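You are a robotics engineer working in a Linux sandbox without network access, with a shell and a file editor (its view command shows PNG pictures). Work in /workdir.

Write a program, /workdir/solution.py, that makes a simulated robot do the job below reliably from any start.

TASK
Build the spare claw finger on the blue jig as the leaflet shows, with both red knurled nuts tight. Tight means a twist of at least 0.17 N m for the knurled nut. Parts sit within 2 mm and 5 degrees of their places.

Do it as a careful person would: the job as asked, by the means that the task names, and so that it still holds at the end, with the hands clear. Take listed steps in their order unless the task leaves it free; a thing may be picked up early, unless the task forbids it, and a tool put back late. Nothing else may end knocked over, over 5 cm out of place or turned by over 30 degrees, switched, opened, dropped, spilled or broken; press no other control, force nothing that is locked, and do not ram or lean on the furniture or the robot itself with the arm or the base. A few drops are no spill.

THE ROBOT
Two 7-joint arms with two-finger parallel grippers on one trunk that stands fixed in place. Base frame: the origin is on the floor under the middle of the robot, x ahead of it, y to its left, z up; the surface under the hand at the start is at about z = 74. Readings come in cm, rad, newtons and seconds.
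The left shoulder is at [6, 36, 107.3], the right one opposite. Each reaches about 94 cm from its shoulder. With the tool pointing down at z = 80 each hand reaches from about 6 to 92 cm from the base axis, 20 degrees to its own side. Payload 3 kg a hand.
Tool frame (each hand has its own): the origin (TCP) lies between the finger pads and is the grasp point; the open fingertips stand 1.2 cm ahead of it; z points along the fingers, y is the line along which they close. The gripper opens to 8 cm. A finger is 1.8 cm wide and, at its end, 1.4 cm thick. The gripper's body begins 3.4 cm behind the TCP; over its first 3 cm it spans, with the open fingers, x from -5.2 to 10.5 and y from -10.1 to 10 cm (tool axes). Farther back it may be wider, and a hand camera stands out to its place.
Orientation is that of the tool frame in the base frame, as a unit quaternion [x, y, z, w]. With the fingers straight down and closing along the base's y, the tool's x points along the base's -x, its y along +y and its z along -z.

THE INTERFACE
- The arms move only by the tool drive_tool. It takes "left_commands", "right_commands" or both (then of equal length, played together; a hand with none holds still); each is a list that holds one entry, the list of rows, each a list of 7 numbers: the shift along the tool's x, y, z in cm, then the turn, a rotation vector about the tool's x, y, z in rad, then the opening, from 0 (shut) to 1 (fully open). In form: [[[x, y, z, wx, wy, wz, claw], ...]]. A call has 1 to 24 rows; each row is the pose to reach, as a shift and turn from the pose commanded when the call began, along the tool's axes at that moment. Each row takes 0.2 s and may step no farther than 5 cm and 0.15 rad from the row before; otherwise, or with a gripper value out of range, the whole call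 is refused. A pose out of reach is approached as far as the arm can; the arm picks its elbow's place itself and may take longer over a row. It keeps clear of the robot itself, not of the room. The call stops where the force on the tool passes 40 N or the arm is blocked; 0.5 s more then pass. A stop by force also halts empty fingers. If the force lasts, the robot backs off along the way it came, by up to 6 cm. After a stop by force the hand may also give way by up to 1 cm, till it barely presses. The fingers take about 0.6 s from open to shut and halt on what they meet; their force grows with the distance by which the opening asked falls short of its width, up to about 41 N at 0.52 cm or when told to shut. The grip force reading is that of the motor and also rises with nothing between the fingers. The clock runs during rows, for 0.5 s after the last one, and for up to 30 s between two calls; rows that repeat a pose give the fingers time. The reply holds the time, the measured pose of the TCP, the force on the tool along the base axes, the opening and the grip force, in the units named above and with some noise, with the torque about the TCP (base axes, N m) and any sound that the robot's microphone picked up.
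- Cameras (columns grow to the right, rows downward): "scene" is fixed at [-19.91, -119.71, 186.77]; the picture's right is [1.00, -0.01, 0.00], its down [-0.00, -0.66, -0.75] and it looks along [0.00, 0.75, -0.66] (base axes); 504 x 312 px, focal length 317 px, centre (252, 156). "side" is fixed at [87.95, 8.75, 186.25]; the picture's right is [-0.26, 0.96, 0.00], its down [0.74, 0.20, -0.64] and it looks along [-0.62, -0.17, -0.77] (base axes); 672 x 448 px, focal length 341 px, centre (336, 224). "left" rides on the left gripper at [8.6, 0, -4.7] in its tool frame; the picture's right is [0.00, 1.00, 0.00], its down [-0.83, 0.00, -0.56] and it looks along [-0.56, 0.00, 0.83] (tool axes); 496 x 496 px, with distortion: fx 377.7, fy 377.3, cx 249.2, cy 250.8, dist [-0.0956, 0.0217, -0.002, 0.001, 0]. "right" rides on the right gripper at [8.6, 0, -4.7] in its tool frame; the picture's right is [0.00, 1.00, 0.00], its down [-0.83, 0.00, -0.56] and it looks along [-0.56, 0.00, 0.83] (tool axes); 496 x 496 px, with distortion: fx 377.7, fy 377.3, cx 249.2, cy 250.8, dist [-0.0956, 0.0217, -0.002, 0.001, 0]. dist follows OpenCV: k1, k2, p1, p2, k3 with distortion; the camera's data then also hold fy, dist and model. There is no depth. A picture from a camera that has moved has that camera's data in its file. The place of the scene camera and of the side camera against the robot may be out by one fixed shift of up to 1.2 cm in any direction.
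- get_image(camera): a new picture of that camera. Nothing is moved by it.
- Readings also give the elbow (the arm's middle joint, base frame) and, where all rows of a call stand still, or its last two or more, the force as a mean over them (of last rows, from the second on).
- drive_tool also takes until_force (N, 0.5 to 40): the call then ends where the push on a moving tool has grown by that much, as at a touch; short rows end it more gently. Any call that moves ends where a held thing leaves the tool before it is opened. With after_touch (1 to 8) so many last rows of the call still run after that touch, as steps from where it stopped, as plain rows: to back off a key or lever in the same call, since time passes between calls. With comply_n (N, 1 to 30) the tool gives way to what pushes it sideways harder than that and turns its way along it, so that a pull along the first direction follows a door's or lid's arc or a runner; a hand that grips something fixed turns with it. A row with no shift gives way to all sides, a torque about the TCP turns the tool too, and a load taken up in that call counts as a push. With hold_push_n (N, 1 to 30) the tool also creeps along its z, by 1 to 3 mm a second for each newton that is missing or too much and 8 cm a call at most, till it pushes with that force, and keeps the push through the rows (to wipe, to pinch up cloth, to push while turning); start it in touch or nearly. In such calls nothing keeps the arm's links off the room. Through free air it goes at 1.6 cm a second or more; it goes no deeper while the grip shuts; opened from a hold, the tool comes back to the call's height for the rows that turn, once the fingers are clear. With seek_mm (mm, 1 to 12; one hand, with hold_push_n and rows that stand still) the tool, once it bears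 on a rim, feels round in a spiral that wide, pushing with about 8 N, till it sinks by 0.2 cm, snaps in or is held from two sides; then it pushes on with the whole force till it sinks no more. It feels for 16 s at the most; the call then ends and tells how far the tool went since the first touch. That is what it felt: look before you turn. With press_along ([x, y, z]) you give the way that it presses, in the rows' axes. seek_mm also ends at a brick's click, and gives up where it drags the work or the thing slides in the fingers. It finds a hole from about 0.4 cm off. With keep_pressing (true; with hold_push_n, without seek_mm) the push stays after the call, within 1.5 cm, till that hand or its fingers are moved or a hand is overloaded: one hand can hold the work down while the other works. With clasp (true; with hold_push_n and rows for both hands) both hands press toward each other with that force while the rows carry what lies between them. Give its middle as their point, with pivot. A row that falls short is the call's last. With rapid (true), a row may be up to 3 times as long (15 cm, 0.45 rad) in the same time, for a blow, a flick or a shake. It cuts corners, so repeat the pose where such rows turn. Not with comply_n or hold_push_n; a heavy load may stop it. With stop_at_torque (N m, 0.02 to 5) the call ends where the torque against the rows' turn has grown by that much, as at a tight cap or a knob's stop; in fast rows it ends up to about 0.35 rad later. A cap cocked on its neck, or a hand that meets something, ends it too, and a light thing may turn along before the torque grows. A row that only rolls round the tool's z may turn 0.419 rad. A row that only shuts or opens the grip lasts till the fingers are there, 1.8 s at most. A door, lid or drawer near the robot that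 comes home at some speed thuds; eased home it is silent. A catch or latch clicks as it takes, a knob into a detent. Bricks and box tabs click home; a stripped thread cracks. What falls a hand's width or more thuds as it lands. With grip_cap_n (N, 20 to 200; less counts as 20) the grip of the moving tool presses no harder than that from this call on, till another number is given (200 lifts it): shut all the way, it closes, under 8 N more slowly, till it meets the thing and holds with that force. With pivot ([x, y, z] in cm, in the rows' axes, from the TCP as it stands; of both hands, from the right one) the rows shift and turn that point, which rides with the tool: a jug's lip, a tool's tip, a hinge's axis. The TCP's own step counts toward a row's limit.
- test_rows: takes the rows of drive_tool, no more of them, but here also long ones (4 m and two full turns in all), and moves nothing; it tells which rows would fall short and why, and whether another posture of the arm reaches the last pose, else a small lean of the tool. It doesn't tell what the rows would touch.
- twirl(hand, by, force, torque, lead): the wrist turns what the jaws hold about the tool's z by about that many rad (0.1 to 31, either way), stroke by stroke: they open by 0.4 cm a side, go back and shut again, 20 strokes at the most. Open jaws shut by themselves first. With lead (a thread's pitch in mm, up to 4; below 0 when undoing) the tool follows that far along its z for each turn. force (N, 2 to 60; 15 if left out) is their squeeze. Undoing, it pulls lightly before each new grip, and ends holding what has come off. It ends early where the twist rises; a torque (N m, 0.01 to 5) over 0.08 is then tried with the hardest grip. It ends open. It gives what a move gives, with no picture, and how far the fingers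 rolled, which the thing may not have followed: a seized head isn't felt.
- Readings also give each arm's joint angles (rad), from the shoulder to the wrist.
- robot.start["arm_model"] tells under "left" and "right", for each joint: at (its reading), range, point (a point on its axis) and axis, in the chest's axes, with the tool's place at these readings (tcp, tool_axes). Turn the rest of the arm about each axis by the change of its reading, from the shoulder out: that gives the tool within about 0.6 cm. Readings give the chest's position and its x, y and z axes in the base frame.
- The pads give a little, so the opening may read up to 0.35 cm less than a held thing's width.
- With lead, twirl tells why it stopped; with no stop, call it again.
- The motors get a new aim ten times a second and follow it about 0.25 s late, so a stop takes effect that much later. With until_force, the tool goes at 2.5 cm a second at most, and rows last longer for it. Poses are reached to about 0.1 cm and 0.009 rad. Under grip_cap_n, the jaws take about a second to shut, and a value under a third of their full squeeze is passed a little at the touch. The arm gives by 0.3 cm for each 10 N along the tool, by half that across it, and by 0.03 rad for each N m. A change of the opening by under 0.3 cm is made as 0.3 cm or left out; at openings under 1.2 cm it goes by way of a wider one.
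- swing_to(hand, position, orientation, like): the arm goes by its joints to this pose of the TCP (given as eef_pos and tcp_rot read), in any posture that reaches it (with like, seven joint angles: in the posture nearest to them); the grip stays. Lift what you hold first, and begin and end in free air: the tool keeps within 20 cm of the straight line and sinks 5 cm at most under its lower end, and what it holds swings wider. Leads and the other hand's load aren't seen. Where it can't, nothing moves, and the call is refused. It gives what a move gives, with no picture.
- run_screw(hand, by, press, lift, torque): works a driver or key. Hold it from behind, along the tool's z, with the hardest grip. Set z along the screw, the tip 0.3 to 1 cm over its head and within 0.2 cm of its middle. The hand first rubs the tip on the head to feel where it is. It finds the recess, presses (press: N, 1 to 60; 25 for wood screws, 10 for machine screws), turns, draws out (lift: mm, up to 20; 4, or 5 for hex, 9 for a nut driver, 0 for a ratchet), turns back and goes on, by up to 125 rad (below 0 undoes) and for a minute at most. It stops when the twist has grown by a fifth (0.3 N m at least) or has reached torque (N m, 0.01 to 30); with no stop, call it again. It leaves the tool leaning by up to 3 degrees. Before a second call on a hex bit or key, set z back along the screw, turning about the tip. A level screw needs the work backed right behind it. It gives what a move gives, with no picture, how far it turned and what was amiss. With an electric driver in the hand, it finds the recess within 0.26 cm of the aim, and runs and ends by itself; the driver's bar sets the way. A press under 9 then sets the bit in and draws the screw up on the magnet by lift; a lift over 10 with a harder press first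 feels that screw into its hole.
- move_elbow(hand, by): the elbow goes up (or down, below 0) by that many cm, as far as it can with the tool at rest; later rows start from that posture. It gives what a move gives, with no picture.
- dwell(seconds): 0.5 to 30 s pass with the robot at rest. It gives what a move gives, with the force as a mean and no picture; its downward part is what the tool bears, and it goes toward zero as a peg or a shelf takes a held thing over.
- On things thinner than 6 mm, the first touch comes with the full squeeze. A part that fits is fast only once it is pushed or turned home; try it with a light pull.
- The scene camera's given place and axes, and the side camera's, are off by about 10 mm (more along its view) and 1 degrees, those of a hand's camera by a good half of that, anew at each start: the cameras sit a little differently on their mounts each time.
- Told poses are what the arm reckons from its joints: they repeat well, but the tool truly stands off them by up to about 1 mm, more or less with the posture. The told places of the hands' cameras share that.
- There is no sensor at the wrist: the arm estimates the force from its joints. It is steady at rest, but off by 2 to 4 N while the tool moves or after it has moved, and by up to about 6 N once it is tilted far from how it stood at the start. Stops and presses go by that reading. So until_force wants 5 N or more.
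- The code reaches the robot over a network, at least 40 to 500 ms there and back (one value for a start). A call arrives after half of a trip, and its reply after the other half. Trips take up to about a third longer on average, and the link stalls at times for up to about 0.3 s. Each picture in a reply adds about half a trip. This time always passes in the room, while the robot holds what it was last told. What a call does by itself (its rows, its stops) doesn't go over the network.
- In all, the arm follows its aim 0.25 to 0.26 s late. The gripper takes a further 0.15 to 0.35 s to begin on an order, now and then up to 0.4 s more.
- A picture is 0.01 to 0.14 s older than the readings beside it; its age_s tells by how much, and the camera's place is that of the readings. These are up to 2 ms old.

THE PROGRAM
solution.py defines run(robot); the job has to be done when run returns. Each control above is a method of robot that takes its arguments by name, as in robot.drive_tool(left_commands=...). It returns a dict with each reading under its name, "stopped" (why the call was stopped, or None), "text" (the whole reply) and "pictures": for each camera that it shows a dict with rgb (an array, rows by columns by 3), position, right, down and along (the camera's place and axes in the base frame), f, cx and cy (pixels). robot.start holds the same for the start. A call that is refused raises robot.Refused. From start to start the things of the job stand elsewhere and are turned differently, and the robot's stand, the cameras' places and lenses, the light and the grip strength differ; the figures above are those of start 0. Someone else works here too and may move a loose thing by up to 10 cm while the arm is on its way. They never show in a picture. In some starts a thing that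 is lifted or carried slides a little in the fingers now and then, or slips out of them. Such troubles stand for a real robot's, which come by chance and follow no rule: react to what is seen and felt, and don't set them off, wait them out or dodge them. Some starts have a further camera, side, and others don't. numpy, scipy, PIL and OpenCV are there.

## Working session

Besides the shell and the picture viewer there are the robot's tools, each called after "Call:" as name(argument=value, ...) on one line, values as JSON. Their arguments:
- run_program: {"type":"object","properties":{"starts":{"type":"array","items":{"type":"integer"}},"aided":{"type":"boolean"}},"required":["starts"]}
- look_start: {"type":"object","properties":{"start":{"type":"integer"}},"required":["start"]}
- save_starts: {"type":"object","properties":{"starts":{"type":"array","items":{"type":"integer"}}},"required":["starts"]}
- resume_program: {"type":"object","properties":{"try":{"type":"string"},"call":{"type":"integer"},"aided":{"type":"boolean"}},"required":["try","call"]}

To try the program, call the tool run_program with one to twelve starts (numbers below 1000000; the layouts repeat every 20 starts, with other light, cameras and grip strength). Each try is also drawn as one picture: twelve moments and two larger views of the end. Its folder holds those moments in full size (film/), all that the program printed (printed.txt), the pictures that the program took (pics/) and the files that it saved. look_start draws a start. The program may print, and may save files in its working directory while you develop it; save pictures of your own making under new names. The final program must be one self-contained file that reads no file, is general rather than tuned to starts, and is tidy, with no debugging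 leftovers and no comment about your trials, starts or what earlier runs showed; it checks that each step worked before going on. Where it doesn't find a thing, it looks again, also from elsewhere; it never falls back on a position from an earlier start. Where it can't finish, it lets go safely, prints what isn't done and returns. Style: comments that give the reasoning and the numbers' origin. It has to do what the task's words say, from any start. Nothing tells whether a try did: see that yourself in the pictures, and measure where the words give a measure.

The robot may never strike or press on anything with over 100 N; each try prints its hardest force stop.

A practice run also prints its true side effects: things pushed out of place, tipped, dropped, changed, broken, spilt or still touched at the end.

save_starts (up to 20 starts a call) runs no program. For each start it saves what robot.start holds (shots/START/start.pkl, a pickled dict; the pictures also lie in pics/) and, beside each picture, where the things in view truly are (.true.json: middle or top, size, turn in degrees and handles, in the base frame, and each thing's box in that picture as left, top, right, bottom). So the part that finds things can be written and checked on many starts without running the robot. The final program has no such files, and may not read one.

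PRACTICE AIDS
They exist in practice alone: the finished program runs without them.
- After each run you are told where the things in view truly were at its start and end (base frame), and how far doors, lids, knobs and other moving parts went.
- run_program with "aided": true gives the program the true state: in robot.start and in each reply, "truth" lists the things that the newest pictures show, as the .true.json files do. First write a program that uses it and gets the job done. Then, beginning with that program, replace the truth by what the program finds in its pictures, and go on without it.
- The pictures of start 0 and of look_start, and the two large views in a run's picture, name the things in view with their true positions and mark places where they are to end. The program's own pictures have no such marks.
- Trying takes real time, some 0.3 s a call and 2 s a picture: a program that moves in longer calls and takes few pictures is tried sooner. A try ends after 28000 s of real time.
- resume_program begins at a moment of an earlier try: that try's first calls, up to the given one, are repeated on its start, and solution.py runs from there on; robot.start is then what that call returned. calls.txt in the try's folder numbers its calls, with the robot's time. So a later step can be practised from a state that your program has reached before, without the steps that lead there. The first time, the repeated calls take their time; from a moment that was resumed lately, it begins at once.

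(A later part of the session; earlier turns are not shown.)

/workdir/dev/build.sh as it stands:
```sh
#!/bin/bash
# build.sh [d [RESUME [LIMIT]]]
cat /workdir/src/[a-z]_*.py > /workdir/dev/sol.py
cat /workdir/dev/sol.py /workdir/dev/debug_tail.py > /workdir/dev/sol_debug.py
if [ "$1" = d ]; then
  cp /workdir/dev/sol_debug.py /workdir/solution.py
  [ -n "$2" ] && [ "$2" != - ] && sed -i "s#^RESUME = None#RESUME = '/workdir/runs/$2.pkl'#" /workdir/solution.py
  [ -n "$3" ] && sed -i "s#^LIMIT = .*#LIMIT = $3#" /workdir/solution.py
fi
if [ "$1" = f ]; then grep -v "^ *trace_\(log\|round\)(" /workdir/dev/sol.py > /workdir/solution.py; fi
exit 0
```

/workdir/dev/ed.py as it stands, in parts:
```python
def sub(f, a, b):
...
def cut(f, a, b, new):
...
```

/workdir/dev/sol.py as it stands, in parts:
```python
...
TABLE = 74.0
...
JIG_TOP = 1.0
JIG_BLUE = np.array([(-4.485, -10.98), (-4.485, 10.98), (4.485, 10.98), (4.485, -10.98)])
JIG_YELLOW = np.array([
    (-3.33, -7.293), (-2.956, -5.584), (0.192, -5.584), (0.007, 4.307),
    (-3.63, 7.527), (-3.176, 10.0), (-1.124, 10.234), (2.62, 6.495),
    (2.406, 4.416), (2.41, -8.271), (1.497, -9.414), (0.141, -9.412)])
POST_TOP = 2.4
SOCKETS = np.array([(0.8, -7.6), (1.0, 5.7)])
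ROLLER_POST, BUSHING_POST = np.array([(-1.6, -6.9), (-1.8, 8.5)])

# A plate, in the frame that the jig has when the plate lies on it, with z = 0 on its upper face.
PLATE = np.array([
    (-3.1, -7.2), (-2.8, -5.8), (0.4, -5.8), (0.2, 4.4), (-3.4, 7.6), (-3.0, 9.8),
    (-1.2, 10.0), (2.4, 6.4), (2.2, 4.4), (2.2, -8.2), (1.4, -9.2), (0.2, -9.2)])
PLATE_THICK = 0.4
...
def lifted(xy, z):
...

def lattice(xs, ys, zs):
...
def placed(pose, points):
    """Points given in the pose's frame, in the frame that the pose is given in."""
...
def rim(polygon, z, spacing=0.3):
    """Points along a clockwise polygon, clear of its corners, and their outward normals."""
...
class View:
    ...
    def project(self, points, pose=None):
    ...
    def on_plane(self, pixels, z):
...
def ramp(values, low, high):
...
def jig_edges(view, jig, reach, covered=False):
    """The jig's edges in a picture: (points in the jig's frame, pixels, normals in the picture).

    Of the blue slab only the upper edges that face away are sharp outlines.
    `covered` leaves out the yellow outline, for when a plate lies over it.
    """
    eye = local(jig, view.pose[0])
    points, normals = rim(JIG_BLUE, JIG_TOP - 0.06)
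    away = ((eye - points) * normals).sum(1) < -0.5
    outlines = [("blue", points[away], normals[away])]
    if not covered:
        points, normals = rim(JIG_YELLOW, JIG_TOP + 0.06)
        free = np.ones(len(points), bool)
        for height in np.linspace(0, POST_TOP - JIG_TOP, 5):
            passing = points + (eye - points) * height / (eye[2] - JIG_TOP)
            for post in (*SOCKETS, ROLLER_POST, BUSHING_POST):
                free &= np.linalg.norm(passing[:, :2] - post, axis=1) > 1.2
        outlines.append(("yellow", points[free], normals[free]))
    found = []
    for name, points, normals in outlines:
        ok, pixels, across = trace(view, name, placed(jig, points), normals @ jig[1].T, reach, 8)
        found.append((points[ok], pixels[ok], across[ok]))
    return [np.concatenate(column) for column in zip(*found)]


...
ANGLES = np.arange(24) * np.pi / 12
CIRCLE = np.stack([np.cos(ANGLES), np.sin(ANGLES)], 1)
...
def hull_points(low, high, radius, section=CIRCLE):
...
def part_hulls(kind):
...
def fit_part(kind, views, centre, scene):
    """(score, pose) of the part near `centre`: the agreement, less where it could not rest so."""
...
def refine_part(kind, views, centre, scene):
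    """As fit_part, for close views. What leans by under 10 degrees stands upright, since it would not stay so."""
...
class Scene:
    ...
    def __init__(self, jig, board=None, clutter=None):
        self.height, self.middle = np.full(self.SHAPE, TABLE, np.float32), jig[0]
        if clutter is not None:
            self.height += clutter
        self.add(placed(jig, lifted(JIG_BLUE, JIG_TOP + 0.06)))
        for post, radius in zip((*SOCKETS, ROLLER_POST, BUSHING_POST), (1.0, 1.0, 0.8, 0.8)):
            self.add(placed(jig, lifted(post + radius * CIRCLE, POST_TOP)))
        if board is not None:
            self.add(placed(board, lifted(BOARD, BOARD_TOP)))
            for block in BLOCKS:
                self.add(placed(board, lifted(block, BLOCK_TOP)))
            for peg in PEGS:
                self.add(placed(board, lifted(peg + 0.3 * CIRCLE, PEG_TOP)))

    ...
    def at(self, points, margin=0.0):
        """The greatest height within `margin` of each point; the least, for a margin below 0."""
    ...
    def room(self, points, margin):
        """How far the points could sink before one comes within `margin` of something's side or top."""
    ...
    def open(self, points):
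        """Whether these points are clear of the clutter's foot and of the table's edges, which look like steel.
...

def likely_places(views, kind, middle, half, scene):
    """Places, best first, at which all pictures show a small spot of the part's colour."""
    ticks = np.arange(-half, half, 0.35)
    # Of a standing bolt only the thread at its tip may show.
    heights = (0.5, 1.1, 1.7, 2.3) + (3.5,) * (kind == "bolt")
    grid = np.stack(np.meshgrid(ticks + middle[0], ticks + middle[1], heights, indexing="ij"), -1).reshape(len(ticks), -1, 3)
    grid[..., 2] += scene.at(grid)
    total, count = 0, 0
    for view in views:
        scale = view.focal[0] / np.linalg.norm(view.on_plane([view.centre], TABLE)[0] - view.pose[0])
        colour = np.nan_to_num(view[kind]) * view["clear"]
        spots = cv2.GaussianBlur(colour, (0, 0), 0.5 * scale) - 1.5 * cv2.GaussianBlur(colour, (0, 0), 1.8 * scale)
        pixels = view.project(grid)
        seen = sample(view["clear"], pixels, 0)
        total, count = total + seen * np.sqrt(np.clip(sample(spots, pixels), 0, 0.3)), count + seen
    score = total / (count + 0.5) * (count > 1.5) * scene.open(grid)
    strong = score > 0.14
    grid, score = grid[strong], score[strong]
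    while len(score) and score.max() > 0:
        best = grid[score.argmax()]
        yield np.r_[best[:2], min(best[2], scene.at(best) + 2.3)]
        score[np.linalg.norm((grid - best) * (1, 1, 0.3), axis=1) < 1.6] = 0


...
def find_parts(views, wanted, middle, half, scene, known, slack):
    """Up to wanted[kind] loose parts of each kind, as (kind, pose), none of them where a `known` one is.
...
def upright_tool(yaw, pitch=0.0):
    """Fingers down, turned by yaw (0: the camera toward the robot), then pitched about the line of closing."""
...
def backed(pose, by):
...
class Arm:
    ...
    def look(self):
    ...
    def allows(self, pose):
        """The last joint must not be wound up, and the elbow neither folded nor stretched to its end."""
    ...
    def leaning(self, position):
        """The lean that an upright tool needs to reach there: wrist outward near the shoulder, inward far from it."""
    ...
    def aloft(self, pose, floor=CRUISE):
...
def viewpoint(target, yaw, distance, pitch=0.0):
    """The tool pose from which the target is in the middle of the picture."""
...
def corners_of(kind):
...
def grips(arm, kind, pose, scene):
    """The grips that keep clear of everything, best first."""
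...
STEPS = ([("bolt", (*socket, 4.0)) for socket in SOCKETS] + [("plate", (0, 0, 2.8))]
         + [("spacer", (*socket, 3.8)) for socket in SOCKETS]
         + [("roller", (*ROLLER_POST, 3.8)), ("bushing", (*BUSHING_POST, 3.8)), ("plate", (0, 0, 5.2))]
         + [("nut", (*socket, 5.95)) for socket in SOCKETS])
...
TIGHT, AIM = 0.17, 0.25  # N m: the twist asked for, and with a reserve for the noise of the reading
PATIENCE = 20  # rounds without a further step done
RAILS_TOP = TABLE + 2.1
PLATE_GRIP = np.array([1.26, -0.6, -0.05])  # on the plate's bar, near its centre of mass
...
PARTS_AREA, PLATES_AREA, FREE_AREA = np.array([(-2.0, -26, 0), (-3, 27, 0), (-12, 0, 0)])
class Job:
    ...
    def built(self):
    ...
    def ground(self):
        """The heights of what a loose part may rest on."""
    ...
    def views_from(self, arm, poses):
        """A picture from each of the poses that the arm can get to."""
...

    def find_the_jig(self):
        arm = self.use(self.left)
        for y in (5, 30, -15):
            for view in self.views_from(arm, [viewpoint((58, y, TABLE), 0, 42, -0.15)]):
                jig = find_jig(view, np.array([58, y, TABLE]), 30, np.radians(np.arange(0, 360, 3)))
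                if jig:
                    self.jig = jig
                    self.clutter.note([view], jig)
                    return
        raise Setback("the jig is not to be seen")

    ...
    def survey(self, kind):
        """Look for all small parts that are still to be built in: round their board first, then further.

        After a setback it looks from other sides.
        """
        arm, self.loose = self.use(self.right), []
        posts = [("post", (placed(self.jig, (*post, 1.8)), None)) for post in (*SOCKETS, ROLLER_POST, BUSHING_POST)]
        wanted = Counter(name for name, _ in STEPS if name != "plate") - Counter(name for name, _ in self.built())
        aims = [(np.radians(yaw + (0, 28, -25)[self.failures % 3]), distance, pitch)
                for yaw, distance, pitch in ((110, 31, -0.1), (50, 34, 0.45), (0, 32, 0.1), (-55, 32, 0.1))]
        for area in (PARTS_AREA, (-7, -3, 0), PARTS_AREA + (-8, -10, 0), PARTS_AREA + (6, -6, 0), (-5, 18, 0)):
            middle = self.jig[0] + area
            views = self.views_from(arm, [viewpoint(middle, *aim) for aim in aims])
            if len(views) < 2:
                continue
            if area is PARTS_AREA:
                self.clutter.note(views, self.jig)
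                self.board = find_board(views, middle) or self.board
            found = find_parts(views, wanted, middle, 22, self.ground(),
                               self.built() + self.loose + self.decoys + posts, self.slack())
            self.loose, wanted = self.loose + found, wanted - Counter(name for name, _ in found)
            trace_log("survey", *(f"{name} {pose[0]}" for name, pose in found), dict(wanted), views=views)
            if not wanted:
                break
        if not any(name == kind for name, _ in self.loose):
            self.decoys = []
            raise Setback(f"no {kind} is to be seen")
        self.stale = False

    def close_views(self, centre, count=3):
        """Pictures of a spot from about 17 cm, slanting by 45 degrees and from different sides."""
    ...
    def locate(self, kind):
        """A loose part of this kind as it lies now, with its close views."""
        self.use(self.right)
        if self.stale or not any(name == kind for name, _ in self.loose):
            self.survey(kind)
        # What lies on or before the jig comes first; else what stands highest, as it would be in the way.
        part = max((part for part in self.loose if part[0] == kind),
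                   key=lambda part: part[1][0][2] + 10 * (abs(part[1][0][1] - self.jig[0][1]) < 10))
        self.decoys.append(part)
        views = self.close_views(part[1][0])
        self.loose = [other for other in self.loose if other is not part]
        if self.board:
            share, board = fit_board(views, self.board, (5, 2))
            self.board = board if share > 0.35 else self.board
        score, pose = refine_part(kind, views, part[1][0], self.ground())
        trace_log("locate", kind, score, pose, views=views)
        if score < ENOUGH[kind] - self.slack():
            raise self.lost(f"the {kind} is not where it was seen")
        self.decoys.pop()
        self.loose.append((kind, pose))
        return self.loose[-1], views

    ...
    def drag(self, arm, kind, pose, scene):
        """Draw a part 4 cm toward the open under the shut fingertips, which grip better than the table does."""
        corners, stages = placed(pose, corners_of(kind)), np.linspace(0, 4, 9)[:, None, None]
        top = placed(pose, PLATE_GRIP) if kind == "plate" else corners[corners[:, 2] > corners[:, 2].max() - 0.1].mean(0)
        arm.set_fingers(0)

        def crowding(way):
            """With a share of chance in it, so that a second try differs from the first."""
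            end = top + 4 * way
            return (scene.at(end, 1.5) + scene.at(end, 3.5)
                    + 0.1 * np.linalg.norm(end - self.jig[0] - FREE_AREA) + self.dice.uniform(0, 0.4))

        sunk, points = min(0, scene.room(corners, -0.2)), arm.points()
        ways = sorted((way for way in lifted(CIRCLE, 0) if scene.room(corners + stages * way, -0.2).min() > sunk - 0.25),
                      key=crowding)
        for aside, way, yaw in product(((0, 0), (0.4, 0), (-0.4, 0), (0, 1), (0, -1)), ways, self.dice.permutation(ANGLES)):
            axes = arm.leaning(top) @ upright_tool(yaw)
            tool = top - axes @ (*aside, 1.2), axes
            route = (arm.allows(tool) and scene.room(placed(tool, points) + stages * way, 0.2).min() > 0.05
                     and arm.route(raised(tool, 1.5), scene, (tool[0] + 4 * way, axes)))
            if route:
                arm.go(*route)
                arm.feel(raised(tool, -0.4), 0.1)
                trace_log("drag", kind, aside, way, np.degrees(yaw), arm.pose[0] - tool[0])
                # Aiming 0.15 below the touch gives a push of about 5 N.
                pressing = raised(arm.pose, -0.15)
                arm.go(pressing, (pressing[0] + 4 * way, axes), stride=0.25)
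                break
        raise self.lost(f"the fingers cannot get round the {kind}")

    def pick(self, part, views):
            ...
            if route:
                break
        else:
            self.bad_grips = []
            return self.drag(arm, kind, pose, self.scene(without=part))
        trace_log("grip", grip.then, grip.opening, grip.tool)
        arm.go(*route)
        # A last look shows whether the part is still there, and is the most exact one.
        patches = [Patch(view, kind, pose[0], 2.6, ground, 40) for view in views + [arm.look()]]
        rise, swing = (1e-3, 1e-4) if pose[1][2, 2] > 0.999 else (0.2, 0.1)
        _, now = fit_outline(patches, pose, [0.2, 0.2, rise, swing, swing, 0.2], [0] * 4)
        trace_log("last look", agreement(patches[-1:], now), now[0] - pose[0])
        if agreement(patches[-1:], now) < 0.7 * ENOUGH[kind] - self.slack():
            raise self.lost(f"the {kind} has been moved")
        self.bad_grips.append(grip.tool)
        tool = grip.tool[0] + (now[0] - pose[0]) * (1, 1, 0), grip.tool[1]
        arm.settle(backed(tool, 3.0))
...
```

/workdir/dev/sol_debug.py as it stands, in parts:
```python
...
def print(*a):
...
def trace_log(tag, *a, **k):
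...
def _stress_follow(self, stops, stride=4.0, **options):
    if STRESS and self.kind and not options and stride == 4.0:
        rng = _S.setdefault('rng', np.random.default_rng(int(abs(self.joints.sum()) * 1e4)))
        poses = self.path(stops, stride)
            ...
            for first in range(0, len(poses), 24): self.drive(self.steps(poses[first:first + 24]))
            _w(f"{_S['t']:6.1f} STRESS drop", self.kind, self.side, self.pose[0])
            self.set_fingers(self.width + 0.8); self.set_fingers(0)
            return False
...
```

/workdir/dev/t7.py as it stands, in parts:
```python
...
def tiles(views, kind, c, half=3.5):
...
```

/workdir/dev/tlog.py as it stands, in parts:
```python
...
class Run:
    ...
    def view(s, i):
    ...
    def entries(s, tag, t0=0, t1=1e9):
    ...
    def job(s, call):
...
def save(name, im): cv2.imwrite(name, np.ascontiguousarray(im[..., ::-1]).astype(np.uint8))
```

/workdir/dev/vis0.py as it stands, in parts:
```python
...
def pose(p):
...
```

```bash
cd /workdir/dev; cat tlog.py t7.py t8.py
```

```text
import pickle, sys, glob, numpy as np, cv2
from sol import *
np.set_printoptions(suppress=True, precision=2, linewidth=200)
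class Run:
    def __init__(s, run):
        s.dir = f'/workdir/runs/{run}'
        s.log, s.meta = pickle.load(open(f'{s.dir}/log.pkl', 'rb'))
        s.files = sorted(f for f in glob.glob(f'{s.dir}/pics/*.png') if not f.split('/')[-1].startswith('000'))
        s.files.sort(key=lambda f: int(f.split('/')[-1].split('_')[0]))
    def view(s, i):
        w = object.__new__(View); w.__dict__.update(s.meta[i]); w.maps = {}
        w.rgb = cv2.imread(s.files[i])[..., ::-1].astype(np.float32); return w
    def entries(s, tag, t0=0, t1=1e9):
        for g, a, k, t in s.log:
            if g == tag and t0 <= t <= t1:
                yield a, {n: s.view(v) if n == 'view' else [s.view(w) for w in v] if n == 'views' else v for n, v in k.items()}, t
    def job(s, call):
        d, arms, cl, _ = pickle.load(open(f'{s.dir}/state_{call}.pkl', 'rb'))
        job = object.__new__(Job); job.__dict__.update(d); job.clutter = Clutter(); job.clutter.__dict__.update(cl)
        job.clutter.heights = job.clutter.heights.astype(np.float32)
        job.left, job.right = object.__new__(Arm), object.__new__(Arm)
        job.left.__dict__.update(arms[0]); job.right.__dict__.update(arms[1])
        return job
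def draw(view, pts, col=(255,0,0), s=2, img=None):
    im = cv2.resize(view.rgb.astype(np.uint8), None, fx=s, fy=s, interpolation=cv2.INTER_CUBIC) if img is None else img
    for p in view.project(pts): cv2.circle(im, tuple(np.round((p+0.5)*s-0.5).astype(int)), 1, col, -1)
    return im
def save(name, im): cv2.imwrite(name, np.ascontiguousarray(im[..., ::-1]).astype(np.uint8))
from tlog import *
def tiles(views, kind, c, half=3.5):
    out=[]
    for v in views[:3]:
        p = v.project(c); s = half*v.focal[0]/local(v.pose, c)[2]
        M = np.array([[100/s,0,100-p[0]*100/s],[0,100/s,100-p[1]*100/s]])
        m = v[kind]; m = np.where(np.isnan(m)[...,None], (0,0,255), (np.nan_to_num(m)*255)[...,None]*np.ones(3)).astype(np.float32)
        out += [cv2.warpAffine(v.rgb, M, (200,200)), cv2.warpAffine(m, M, (200,200))]
    while len(out) < 6: out.append(np.zeros((200,200,3)))
    return np.hstack(out)
if __name__ == '__main__':
    rows=[]
    r = Run('029_start87'); c = np.array([52.9,10,76])
    rows.append(tiles(next(r.entries('survey', 295))[1]['views'], 'spacer', c))
    rows.append(tiles(next(r.entries('locate', 380))[1]['views'], 'spacer', c))
    r = Run('029_start90'); c = np.array([61.1,2.1,77.0])
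    rows.append(tiles(next(r.entries('survey', 215))[1]['views'], 'bolt', c))
    r = Run('029_start86'); c = np.array([55.4,-8.5,77.0])
    vs = next(r.entries('locate', 215))[1]['views']
    rows.append(tiles(vs[:2] + [r.view(vs[-1].id+1)], 'bolt', c))
    save('a.png', np.vstack(rows))
from tlog import *
for name, kind, c, t0, t1 in (('029_start87','spacer',(52.9,10,76), 243, 520), ('029_start90','bolt',(61.1,2.1,77), 144, 790), ('029_start86','bolt',(55.4,-8.5,77), 86, 340)):
    r = Run(name); c = np.array(c)
    call = max(int(l.split()[3]) for l in open(r.dir+'/log.txt') if '== call' in l and float(l.split()[0]) < t0 + 20)
    job = r.job(call); g = job.ground(); out = []
    for a, k, t in r.entries('survey', t0, t1):
        vs = k['views']; mid = vs[0].on_plane([vs[0].centre], TABLE)[0]
        if np.linalg.norm(mid - c) > 20: continue
        pl = [p for _, p in zip(range(14), likely_places(vs, kind, mid, 22, g))]
        i = [j for j, p in enumerate(pl) if np.linalg.norm((p - c)[:2]) < 1.2]
        s, p = fit_part(kind, vs, pl[i[0]] if i else c, g)
        out.append(f"{t:.0f}:{i[:1]} {s:.2f} {np.linalg.norm(p[0]-c):.1f}")
    print(name, *out, sep=' | ')
    for a, k, t in r.entries('locate', t0, t1):
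        if np.linalg.norm(a[2][0]-c) < 1.5:
            s, p = refine_part(kind, k['views'], a[2][0], g); print('   locate', round(a[1],2), '->', round(s,2), p[0]-c, p[1][:,2])
```

```bash
cd /workdir/dev; cat > t9.py <<'EOF'
from t7 import *
r = Run('032_start86'); rows=[]
c = np.array([52.2,2.9,76.4])
rows.append(tiles(next(r.entries('locate', 1350))[1]['views'], 'bushing', c))
c = np.array([51.6,7.0,75.8])
rows.append(tiles(next(r.entries('locate', 2035))[1]['views'], 'bushing', c))
c = np.array([54.8,4.1,77.0])
rows.append(tiles(next(r.entries('survey', 195))[1]['views'], 'bolt', c))
rows.append(tiles(next(r.entries('survey', 300))[1]['views'], 'bolt', c))
r = Run('032_start64'); c = np.array([74.9,-4.4,74.7])
rows.append(tiles(next(r.entries('locate', 1230))[1]['views'], 'spacer', c, 6))
save('a.png', np.vstack(rows))
EOF
python t9.py
```

```text
(no output)
```

View /workdir/dev/a.png

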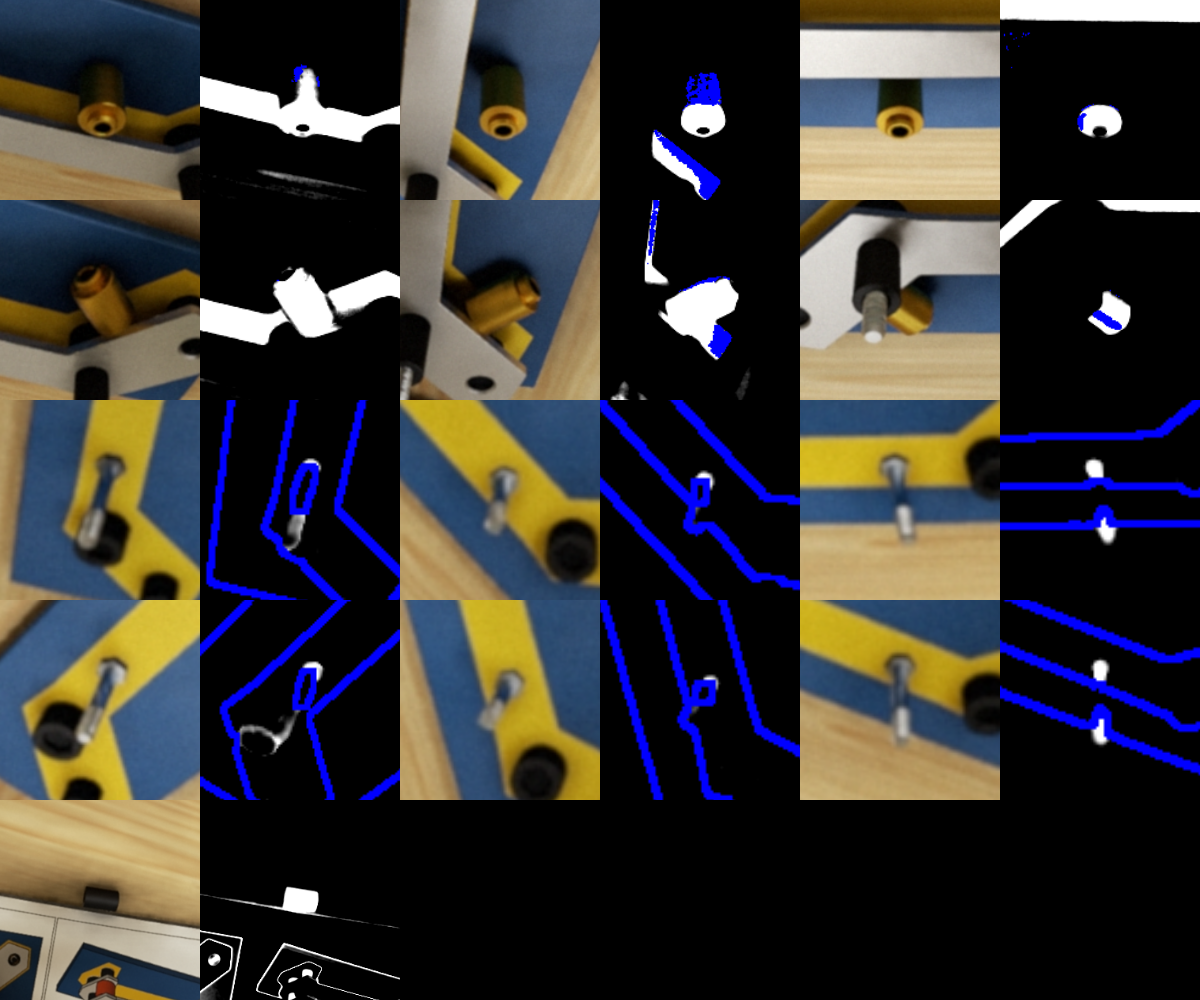

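```bash
cd /workdir/runs; for f in 02[0-9]_start*/log.txt 03*_start*/log.txt; do awk -v f=$f '/locate:|plate:/{k=$2" "$3} /at grip/{g=$1} /inspect|touch|hand over|put down/{p=$2} /grip:/{p="pick"} /left the tool|has slipped/{printf "%s t=%s since_grip=%.0f after=%s %s\n", f, $1, $1-g, p, k}' $f; done | sed 's/.log.txt//' | head -50; ls -d 02[0-9]_start* 03*_start* | wc -l
```

```text
022_start26 t=396.3 since_grip=6 after=pick locate: bushing
022_start26 t=476.4 since_grip=5 after=pick locate: bushing
022_start33 t=172.0 since_grip=5 after=pick plate: 0.93
023_start44 t=78.9 since_grip=8 after=inspect: locate: bolt
023_start44 t=819.3 since_grip=3 after=pick plate: 0.92
023_start55 t=212.9 since_grip=10 after=pick locate: bolt
023_start59 t=458.3 since_grip=5 after=pick plate: 0.88
024_start55 t=883.9 since_grip=8 after=inspect: locate: bolt
028_start78 t=315.3 since_grip=8 after=pick locate: spacer
029_start80 t=1039.8 since_grip=4 after=pick plate: 0.94
029_start90 t=1512.1 since_grip=32 after=hand locate: nut
029_start92 t=105.5 since_grip=6 after=pick locate: bolt
029_start92 t=301.8 since_grip=6 after=pick plate: 0.95
029_start92 t=479.8 since_grip=4 after=pick plate: 0.89
029_start92 t=1311.0 since_grip=6 after=pick locate: bushing
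030_start84 t=708.8 since_grip=11 after=inspect: plate: 0.84
030_start84 t=1033.2 since_grip=7 after=pick locate: bushing
032_start58 t=101.3 since_grip=20 after=inspect: locate: bolt
70
```

```bash
cd /workdir/dev; cat > t10.py <<'EOF'
from tlog import *
import time
r = Run('032_start58'); job = r.job(252)
a, k, t = next(r.entries('locate', 400)); pose = a[2]; kind='bolt'
job.loose = [p for p in job.loose if p[0] != 'bolt']
scene = job.scene(); arm = job.right; arm.opening = 0; arm.width = 0
xs = np.arange(56, 76, 1.0); print(xs); print(scene.at(lifted(np.c_[xs, 0*xs], 0)) - TABLE)
corners, stages = placed(pose, corners_of(kind)), np.linspace(0, 4, 9)[:, None, None]
top = corners[corners[:, 2] > corners[:, 2].max() - 0.1].mean(0); print('top', top)
sunk, points = min(0, scene.room(corners, -0.2)), arm.points()
ways = [way for way in lifted(CIRCLE, 0) if scene.room(corners + stages * way, -0.2).min() > sunk - 0.25]
print(len(ways))
for yaw in ANGLES:
    axes = arm.leaning(top) @ upright_tool(yaw); tool = top - axes @ (0,0,1.2), axes
    print(int(np.degrees(yaw)), arm.allows(tool), round(max(scene.room(placed(tool, points) + stages * way, 0.2).min() for way in ways),2), round(scene.room(placed(tool, points),0.2),2), round(scene.room(placed(arm.aloft(tool), points),0.35),2), end=' | ')
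print(len(list(grips(arm, kind, pose, scene))))
EOF
python t10.py; grep "??" ../runs/032_start58/log.txt | sort | uniq -c | sort -rn | head -5
```

```text
[56. 57. 58. 59. 60. 61. 62. 63. 64. 65. 66. 67. 68. 69. 70. 71. 72. 73. 74. 75.]
[ 1.06  1.06  1.06  0.    0.    0.    0.    0.    0.    0.    0.    1.46  4.72  7.59 10.45 13.32 16.19 19.05 21.92 24.78]
top [58.2   0.08 75.02]
13
0 True -0.53 -0.53 6.05 | 14 True -0.53 -0.53 6.05 | 29 True -0.53 -0.53 6.05 | 45 True -0.53 -0.53 6.05 | 59 True -2.45 -2.45 3.84 | 75 True -2.58 -2.58 3.7 | 90 True -3.02 -3.02 3.27 | 105 True -2.17 -2.17 4.12 | 119 True -1.02 -1.02 5.27 | 135 True -0.53 -0.53 6.05 | 150 True -1.8 -1.8 4.5 | 165 True -2.1 -2.1 4.19 | 180 True -2.37 -2.37 3.92 | 195 True -1.8 -1.8 4.5 | 210 True -0.37 -0.37 5.92 | 224 True -0.04 -0.04 6.54 | 239 False -2.45 -2.45 3.84 | 255 False -2.58 -2.58 3.7 | 270 False -3.02 -3.02 3.27 | 285 False -2.17 -2.17 4.12 | 300 True -1.02 -1.02 5.27 | 315 True -0.53 -0.53 6.05 | 330 True -0.53 -0.53 6.05 | 344 True -0.53 -0.53 6.05 | 0
```

```bash
cd /workdir/dev; cat ed.py; cat > e1.py <<'EOF'
from ed import *
sub('f_scene', '''def likely_places(''', '''def reveal_metal(view, jig, built):
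    """Mend a picture's maps of steel and brass, which mirror the jig and so take on its colours.

    On the bare jig all counts as metal that is not of the colour that belongs there.
    """
    blue, yellow, other = 1, 2, 3
    shapes = [(label, placed(jig, rim(polygon, JIG_TOP)[0])) for label, polygon in ((blue, JIG_BLUE), (yellow, JIG_YELLOW))]
    shapes += [(other, placed(pose, rim(PLATE, z)[0])) for kind, pose in built if kind == "plate" for z in (0, -PLATE_THICK)]
    hulls = [placed(jig, hull_points(JIG_TOP, POST_TOP, radius) + (*post, 0)) for post, radius in POSTS]
    hulls += [placed(pose, hull) for kind, pose in built if kind != "plate" for hull in part_hulls(kind)]
    labels = np.zeros(view.rgb.shape[:2], np.uint8)
    for label, points in shapes:
        cv2.fillPoly(labels, [view.project(points).round().astype(np.int32)], label)
    for points in hulls:
        cv2.fillConvexPoly(labels, cv2.convexHull(view.project(points).round().astype(np.int32)), other)
    seam = cv2.morphologyEx(labels, cv2.MORPH_GRADIENT, np.ones((7, 7))) > 0
    red, green, cold = cv2.GaussianBlur(view.rgb, (0, 0), 0.8).transpose(2, 0, 1)
    warmth, hue = (red - cold) / (red + cold + 10), view["tone"][..., 1]
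    for kind, label in product(("bolt", "bushing"), (blue, yellow)):
        bare = (labels == label) & ~seam & (view["clear"] > 0)
        if bare.any():
            foreign = ramp(warmth / np.median(warmth[bare]), 0.7, 0.4)
            if label == yellow:
                foreign = np.maximum(foreign, ramp(np.median(hue[bare]) - hue, 0.05, 0.11))
            view[kind][bare] = foreign[bare]
        view[kind][seam] = np.nan


def likely_places(''')
sub('a_head', '''ROLLER_POST, BUSHING_POST = np.array([(-1.6, -6.9), (-1.8, 8.5)])
''', '''ROLLER_POST, BUSHING_POST = np.array([(-1.6, -6.9), (-1.8, 8.5)])
POSTS = list(zip((*SOCKETS, ROLLER_POST, BUSHING_POST), (1.0, 1.0, 0.8, 0.8)))  # each with its radius
''')
sub('f_scene', "for post, radius in zip((*SOCKETS, ROLLER_POST, BUSHING_POST), (1.0, 1.0, 0.8, 0.8)):", "for post, radius in POSTS:")
sub('d_jig', "for post in (*SOCKETS, ROLLER_POST, BUSHING_POST):", "for post, _ in POSTS:")
sub('i_job', "for post in (*SOCKETS, ROLLER_POST, BUSHING_POST)]", "for post, _ in POSTS]")
EOF
python e1.py; ./build.sh; cat > t9.py <<'EOF'
from t7 import *
CASES = [('032_start86','bushing',(52.2,2.9,76.4),1263,1860), ('032_start86','bushing',(51.6,7.0,75.8),1945,2350), ('032_start86','bolt',(54.8,4.1,77.0),133,870),
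         ('029_start90','bolt',(61.1,2.1,77), 144, 790), ('029_start86','bolt',(55.4,-8.5,77), 86, 340), ('032_start58','bolt',(58.9,-0.8,75.0),101,320)]
def job_at(r, t):
    call = max(int(l.split()[3]) for l in open(r.dir+'/log.txt') if '== call' in l and float(l.split()[0]) < t)
    return r.job(call)
if __name__ == '__main__':
    rows=[]
    for name, kind, c, t0, t1 in CASES:
        r = Run(name); c = np.array(c)
        E = [(k['views'], t) for a, k, t in r.entries('locate', t0, t1) if np.linalg.norm(a[2][0]-c) < 1.5] or [(k['views'], t) for a, k, t in r.entries('survey', t0, t1) if np.linalg.norm(k['views'][0].on_plane([k['views'][0].centre], TABLE)[0]-c) < 15]
        vs, t = E[0]; job = job_at(r, t)
        for v in vs: reveal_metal(v, job.jig, job.built())
        rows.append(tiles(vs, kind, c))
    save('a.png', np.vstack(rows))
EOF
python t9.py
```

```text
def sub(f, a, b):
    p = '/workdir/src/' + f + '.py'; s = open(p).read()
    assert s.count(a) == 1, (f, s.count(a), a[:60])
    open(p, 'w').write(s.replace(a, b))
def cut(f, a, b, new):
    p = '/workdir/src/' + f + '.py'; s = open(p).read()
    assert s.count(a) == 1, (f, s.count(a), a[:60])
    i = s.index(a); j = s.index(b, i)
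    open(p, 'w').write(s[:i] + new + s[j:])
```

View /workdir/dev/a.png

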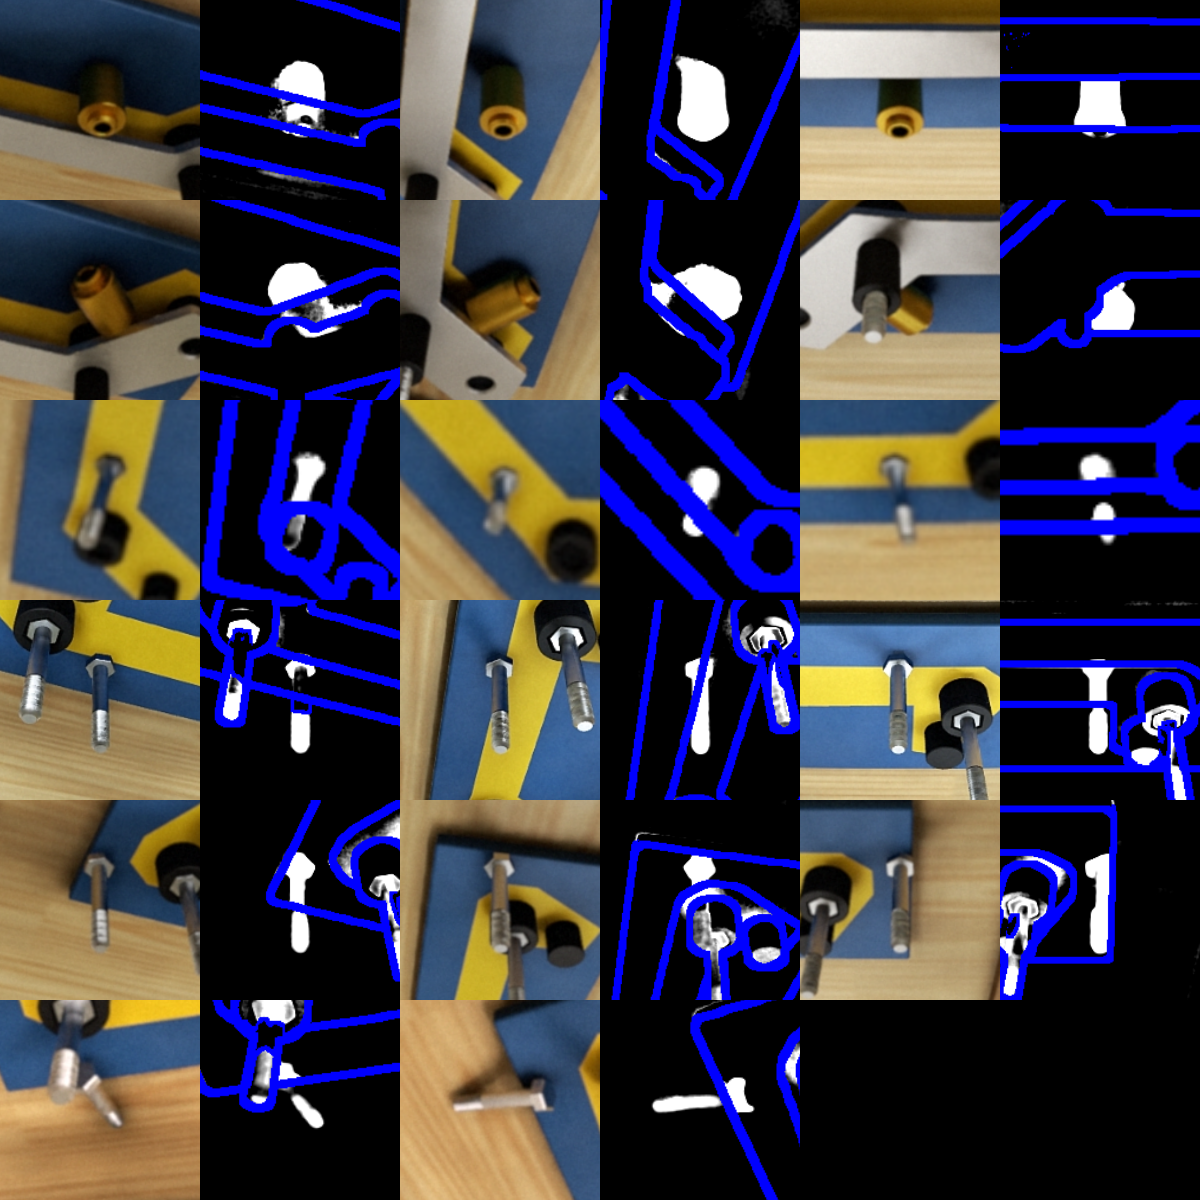

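```bash
cd /workdir/dev; cat > e2.py <<'EOF'
from ed import *
cut('f_scene', 'def reveal_metal(', 'def likely_places(', '''def reveal_metal(view, jig, built):
    """Mend a picture's maps of steel and brass, which mirror the jig and so take on its colours.

    On the bare jig all counts as metal that is not of the colour that belongs there.
    Posts, built-in parts and the seams between the areas tell nothing.
    """
    blue, yellow, plate, standing = 1, 2, 3, 4
    flats = [(blue, placed(jig, rim(JIG_BLUE, JIG_TOP)[0])), (yellow, placed(jig, rim(JIG_YELLOW, JIG_TOP)[0]))]
    flats += [(plate, placed(pose, rim(PLATE, -0.2)[0])) for kind, pose in built if kind == "plate"]
    hulls = [placed(jig, hull_points(JIG_TOP, POST_TOP, radius) + (*post, 0)) for post, radius in POSTS]
    hulls += [placed(pose, hull) for kind, pose in built if kind != "plate" for hull in part_hulls(kind)]
    areas = np.zeros(view.rgb.shape[:2], np.uint8)
    for area, points in flats:
        cv2.fillPoly(areas, [view.project(points).round().astype(np.int32)], area)
    for points in hulls:
        cv2.fillConvexPoly(areas, cv2.convexHull(view.project(points).round().astype(np.int32)), standing)
    unsure = (areas == standing) | (cv2.morphologyEx(areas, cv2.MORPH_GRADIENT, np.ones((5, 5))) > 0)
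    red, _, cold = cv2.GaussianBlur(view.rgb, (0, 0), 0.8).transpose(2, 0, 1)
    warmth, hue = (red - cold) / (red + cold + 10), view["tone"][..., 1]
    for kind, area in product(("bolt", "bushing"), (blue, yellow)):
        bare = (areas == area) & (view["clear"] > 0)
        if bare.any():
            metal = ramp(warmth[bare] / (np.median(warmth[bare]) + 1e-6), 0.65, 0.35)
            if (kind, area) == ("bushing", yellow):
                metal = np.maximum(metal, ramp(np.median(hue[bare]) - hue[bare], 0.05, 0.11))
            view[kind][bare] = metal
        view[kind][unsure] = np.nan


''')
EOF
python e2.py; ./build.sh; cat > t11.py <<'EOF'
from t9 import *
from multiprocessing import Pool
def case(x):
    name, kind, c, t0, t1 = x
    r = Run(name); c = np.array(c); out = []; out2 = []
    for a, k, t in r.entries('survey', t0, t1):
        vs = k['views']; mid = vs[0].on_plane([vs[0].centre], TABLE)[0]
        if np.linalg.norm(mid - c) > 20 or len(out) > 6: continue
        job = job_at(r, t); g = job.ground()
        for v in vs: reveal_metal(v, job.jig, job.built())
        pl = [p for _, p in zip(range(14), likely_places(vs, kind, mid, 22, g))]
        i = [j for j, p in enumerate(pl) if np.linalg.norm((p - c)[:2]) < 1.8]
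        s, p = fit_part(kind, vs, pl[i[0]] if i else c, g)
        out.append(f"{t:.0f}:{i[:1]} {s:.2f} {np.linalg.norm(p[0]-c):.1f}")
    for a, k, t in r.entries('locate', t0, t1):
        if np.linalg.norm(a[2][0]-c) < 1.5:
            job = job_at(r, t); g = job.ground()
            for v in k['views']: reveal_metal(v, job.jig, job.built())
            s, p = refine_part(kind, k['views'], a[2][0], g); out2.append(f"   locate {a[1]:.2f} -> {s:.2f} {p[0]-c} {p[1][:,2]}")
    return name + ' ' + kind + ' | '.join(out) + '\n' + '\n'.join(out2)
if __name__ == '__main__':
    for s in Pool(3).map(case, CASES): print(s)
EOF
nproc; time python t11.py
```

```text
2
032_start86 bushing1339:[0] 0.77 0.1 | 1390:[0] 0.77 0.0 | 1446:[0] 0.77 0.2 | 1486:[0] 0.81 0.1 | 1538:[0] 0.77 0.1 | 1594:[0] 0.72 0.7 | 1661:[0] 0.78 0.1
   locate 0.40 -> 0.77 [-0.08  0.02  0.01] [-0. -0.  1.]
   locate 0.40 -> 0.75 [-0.07 -0.    0.01] [-0. -0.  1.]
   locate 0.38 -> 0.76 [-0.09  0.02  0.01] [-0. -0.  1.]
   locate 0.40 -> 0.76 [-0.09  0.01  0.01] [-0. -0.  1.]
032_start86 bushing2025:[0] 0.74 0.3 | 2078:[0] 0.72 0.3 | 2135:[0] 0.79 0.4 | 2175:[0] 0.77 0.2 | 2245:[0] 0.79 0.2 | 2319:[0] 0.77 0.7
   locate 0.52 -> 0.56 [-0.19 -0.22 -0.09] [-0.74  0.67  0.07]
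   locate 0.55 -> 0.67 [ 0.09 -0.31 -0.03] [ 1.    0.05 -0.02]
   locate 0.50 -> 0.67 [ 0.06 -0.34 -0.04] [ 1.    0.05 -0.01]
   locate 0.53 -> 0.66 [ 0.09 -0.34 -0.  ] [ 1.    0.05 -0.04]
032_start86 bolt210:[0] 0.72 0.0 | 265:[] 0.65 0.1 | 311:[2] 0.35 1.6 | 370:[] 0.71 0.2 | 410:[0] 0.74 0.1 | 466:[] 0.71 0.2 | 641:[0] 0.67 0.1

029_start90 bolt220:[2] 0.56 0.1 | 325:[2] 0.52 0.1 | 432:[2] 0.53 0.1 | 542:[2] 0.54 0.1 | 648:[0] 0.61 0.1 | 770:[0] 0.62 0.1
   locate 0.51 -> 0.68 [0.04 0.05 0.06] [0. 0. 1.]
029_start86 bolt124:[0] 0.38 1.6 | 155:[6] 0.73 0.0 | 236:[0] 0.77 0.2 | 261:[4] 0.72 0.1 | 297:[0] 0.74 0.3 | 324:[5] 0.72 0.1
   locate 0.49 -> 0.68 [ 0.03 -0.02  0.06] [ 0. -0.  1.]
   locate 0.49 -> 0.69 [ 0.01 -0.02  0.06] [-0. -0.  1.]
   locate 0.50 -> 0.70 [ 0.01 -0.01  0.06] [ 0. -0.  1.]
032_start58 bolt136:[] 0.51 1.2 | 164:[10] 0.62 1.7 | 306:[4] 0.61 0.2
   locate 0.49 -> 0.44 [-0.41 -0.03 -0.09] [-0.97 -0.11  0.23]
real	0m23.487s
user	0m41.666s
sys	0m0.848s
```

```bash
cd /workdir/dev; cat > e3.py <<'EOF'
from ed import *
sub('i_job', 'PATIENCE = 20 ', 'PATIENCE = 40 ')
sub('i_job', '''    def find_the_jig(self):''', '''    def revealing(self, views):
        """The pictures, made ready for finding loose parts, which may have fallen on the jig."""
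        for view in views:
            reveal_metal(view, self.jig, self.built())
        return views

    def find_the_jig(self):''')
sub('i_job', "views = self.views_from(arm, [viewpoint(middle, *aim) for aim in aims])", "views = self.revealing(self.views_from(arm, [viewpoint(middle, *aim) for aim in aims]))")
sub('i_job', "views = self.close_views(part[1][0])\n", "views = self.revealing(self.close_views(part[1][0]))\n")
sub('i_job', "for view in views + [arm.look()]]", "for view in views + self.revealing([arm.look()])]")
sub('i_job', '''        top = placed(pose, PLATE_GRIP) if kind == "plate" else corners[corners[:, 2] > corners[:, 2].max() - 0.1].mean(0)
''', '''        # It presses on the plate's bar; on a small part's highest spot, or else near that.
        depth = corners[:, 2].max() - corners[:, 2]
        tops = (placed(pose, PLATE_GRIP + lattice([0], [0, 2.5, -2.5], [0])) if kind == "plate"
                else [corners[depth < 0.1].mean(0), *self.dice.permutation(corners[depth < 0.5])[:10]])
''')
sub('i_job', "end = top + 4 * way", "end = tops[0] + 4 * way")
sub('i_job', "for aside, way, yaw in product(((0, 0), (0.4, 0), (-0.4, 0), (0, 1), (0, -1)), ways, self.dice.permutation(ANGLES)):", "for top, way, yaw in product(tops, ways, self.dice.permutation(ANGLES)):")
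sub('i_job', "tool = top - axes @ (*aside, 1.2), axes", "tool = backed((top, axes), 1.2)")
sub('i_job', 'trace_log("drag", kind, aside, way,', 'trace_log("drag", kind, top - pose[0], way,')
EOF
python e3.py; ./build.sh; cat > t12.py <<'EOF'
from t9 import *
import glob
from multiprocessing import Pool
def case(name):
    r = Run(name); a, k, t = next(r.entries('survey')); vs = k['views']
    calls = [int(l.split()[3]) for l in open(r.dir+'/log.txt') if '== call' in l and float(l.split()[0]) > t]
    job = r.job(calls[0]); job.done = set(); job.unsure = set(); job.loose = []
    wanted = Counter(n for n, _ in STEPS if n != 'plate'); mid = job.jig[0] + PARTS_AREA
    posts = [("post", (placed(job.jig, (*post, 1.8)), None)) for post, _ in POSTS]
    A = find_parts(vs, wanted, mid, 22, job.ground(), posts, 0)
    B = find_parts(job.revealing(vs), wanted, mid, 22, job.ground(), posts, 0)
    d = [min([np.linalg.norm(p[0]-q[0]) for m, q in B if m == n] + [99]) for n, p in A]
    return f"{name} {len(A)} {len(B)} {max(d):.2f}"
if __name__ == '__main__':
    names = sorted(x.split('/')[-1] for x in glob.glob('../runs/028_*') + glob.glob('../runs/032_*'))
    print(*Pool(2).map(case, names), sep=' | ')
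EOF
time python t12.py
```

```text
028_start61 8 8 0.00 | 028_start62 8 8 0.00 | 028_start63 8 8 0.00 | 028_start68 8 8 0.00 | 028_start69 8 8 0.00 | 028_start71 8 8 0.06 | 028_start73 8 8 0.00 | 028_start74 8 8 0.00 | 028_start75 8 8 0.02 | 028_start78 8 8 0.04 | 032_start46 8 8 0.03 | 032_start49 8 8 0.00 | 032_start56 8 8 0.02 | 032_start57 8 8 0.02 | 032_start58 8 8 0.10 | 032_start60 8 8 0.00 | 032_start64 8 8 0.00 | 032_start86 8 8 0.12
real	2m29.493s
user	4m37.663s
sys	0m0.566s
```

```bash
cd /workdir/runs; grep -B9 -A3 "!!.*force" 032_start49/log.txt | grep -v "??" | cut -c1-200; for s in 46 49 57 60; do echo "-- $s"; grep -E "Setback|STRESS|drag:" 032_start$s/log.txt | grep -v "did not get where" | awk '{$1=int($1); print}' | cut -c1-70 | sed 's/Setback: //; s/STRESS drop/DROP/' | tr '\n' ';'; echo; done
```

```text
 253.3 touch: [ 0.02  0.05 -0.01] [-2.2  1.6  1.5] 
 256.8 == call 164 done 0 [0] [-0.2 -0.4 -0.1  2.7 -0.   0.8 -1.8] [ 0.1  0.7  0.5  1.8 -0.5  0.7 -2.2]
 263.1 jig: [-0. -0.] -0.07 False 
 263.1 sits: bolt 0.64 [-0.03  0.02 -0.03] 0.38 | TRUE [ 0.02 -0.   -0.01] y-26 t0
 263.1 == call 170 done 1 [] [-0.2 -0.4 -0.1  2.7 -0.   0.8 -1.8] [ 0.3  0.6  0.3  1.9 -0.3  0.7 -1. ]
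 275.8 locate: bolt 0.54 [56.3  -6.77 74.4 ] z[-0.99 -0.16 -0.05] x-100 | TRUE [ 0.1  -0.03 -0.  ] y98 t93
 292.4 drag: bolt (0, 0) [-1.  0.  0.] 30.00 [ 0.03 -0.01  0.03] 
 297.0 Setback: the fingers cannot get round the bolt
 297.0 == call 185 done 1 [] [-0.2 -0.4 -0.1  2.7 -0.   0.8 -1.8] [ 0.5  0.6  0.   2.1 -0.1  0.4  0.1]
 298.8    !! ['stops so far: 1, the hardest at 40 N', 'stopped in row 1 (right hand): the force on the tool passed its limit at 40 N (the readings are from after the stop); the commanded pose is now t
 317.2 survey: nut [ 65.33 -22.51  75.02] nut [65.83 -7.79 75.03] roller [ 49.31 -17.85  76.42] bushing [ 46.6  -22.65  76.45] spacer [ 50.99 -26.24  76.13] spacer [ 42.86 -24.38  75.01] bolt [52.84 -
 335.1 locate: bolt 0.52 [52.74 -6.75 74.4 ] z[-0.99 -0.14 -0.05] x-103 | TRUE [ 0.06 -0.05 -0.  ] y98 t94
 348.3 drag: bolt (0, 0) [-0.71  0.71  0.  ] 75.00 [ 0.07  0.01 -0.  ] 
-- 46
194 DROP plate left [46.7 15.28 82.78];286 DROP plate left [47.69 22.28 82.82];350 drag: plate (0, 0) [-0.71 -0.71 0. ] 165.00 [ 0.1 0.05 -0.01];354 the fingers cannot get round the plate;581 DROP spacer right [55.28 3.88 83.27];742 DROP roller right [52.02 -6.33 84.03];877 DROP roller right [43.54 -1.33 85.97];1159 DROP nut right [51.76 -8.49 83.13];
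-- 49
92 DROP bolt right [ 59.04 -15.99 85.02];166 DROP bolt right [59.2 -4.45 85.06];292 drag: bolt (0, 0) [-1. 0. 0.] 30.00 [ 0.03 -0.01 0.03];297 the fingers cannot get round the bolt;348 drag: bolt (0, 0) [-0.71 0.71 0. ] 75.00 [ 0.07 0.01 -0. ];352 the fingers cannot get round the bolt;411 DROP bolt right [47.42 -0.76 84.99];536 DROP bolt left [45.66 5.05 86.49];696 DROP plate left [52.37 13.54 82.97];728 drag: plate (0, 0) [-0.5 -0.87 0. ] 30.00 [ 0.01 -0.04 0.32];732 the fingers cannot get round the plate;768 drag: plate (0, 0) [-0.26 -0.97 0. ] 30.00 [0.07 0.04 0.38];772 the fingers cannot get round the plate;809 drag: plate (0, 0) [-0.97 -0.26 0. ] 345.00 [0.09 0.03 0.16];814 the fingers cannot get round the plate;980 DROP spacer right [ 53.41 -18.95 83.29];1039 the spacer has been moved;1081 the spacer has been moved;1126 the spacer has been moved;
-- 57
145 DROP bolt right [55.26 -5.87 85.07];256 DROP bolt right [44.74 -2.17 87.02];770 DROP plate left [47.99 11.51 82.77];804 drag: plate (0, 0) [-0.87 -0.5 0. ] 0.00 [ 0.05 -0.02 0.32];809 the fingers cannot get round the plate;846 drag: plate (0, 0) [-0.5 -0.87 0. ] 15.00 [ 0.01 -0.03 0.08];850 the fingers cannot get round the plate;1041 DROP nut right [40.84 -7.81 83.56];1350 DROP nut right [41.2 -5.33 83.36];1474 DROP nut left [41.86 -0.07 84.6 ];
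-- 60
88 DROP bolt right [ 59.07 -22.3 85.11];260 DROP plate left [48.86 6.32 82.8 ];292 drag: plate (0, 0) [-0.87 -0.5 0. ] 150.00 [ 0.08 -0.09 0.24];297 the fingers cannot get round the plate;332 drag: plate (0, 0) [-0.87 -0.5 0. ] 180.00 [ 0.03 -0.09 0.33];336 the fingers cannot get round the plate;371 drag: plate (0, 0) [-0.5 -0.87 0. ] 135.00 [ 0.08 -0.02 0.34];376 the fingers cannot get round the plate;409 the fingers met something beside the plate;442 drag: plate (0, 0) [-0. -1. 0.] 135.00 [0.04 0.05 0.27];447 the fingers cannot get round the plate;485 DROP plate left [52.7 16.74 83.03];551 drag: plate (0, 0) [ 0.5 -0.87 0. ] 330.00 [0.02 0.02 0.18];555 the fingers cannot get round the plate;874 DROP bushing right [49.08 2.94 83.59];1408 DROP nut right [47.83 -1.27 83.09];1550 DROP nut left [42. -5.06 85.2 ];
```

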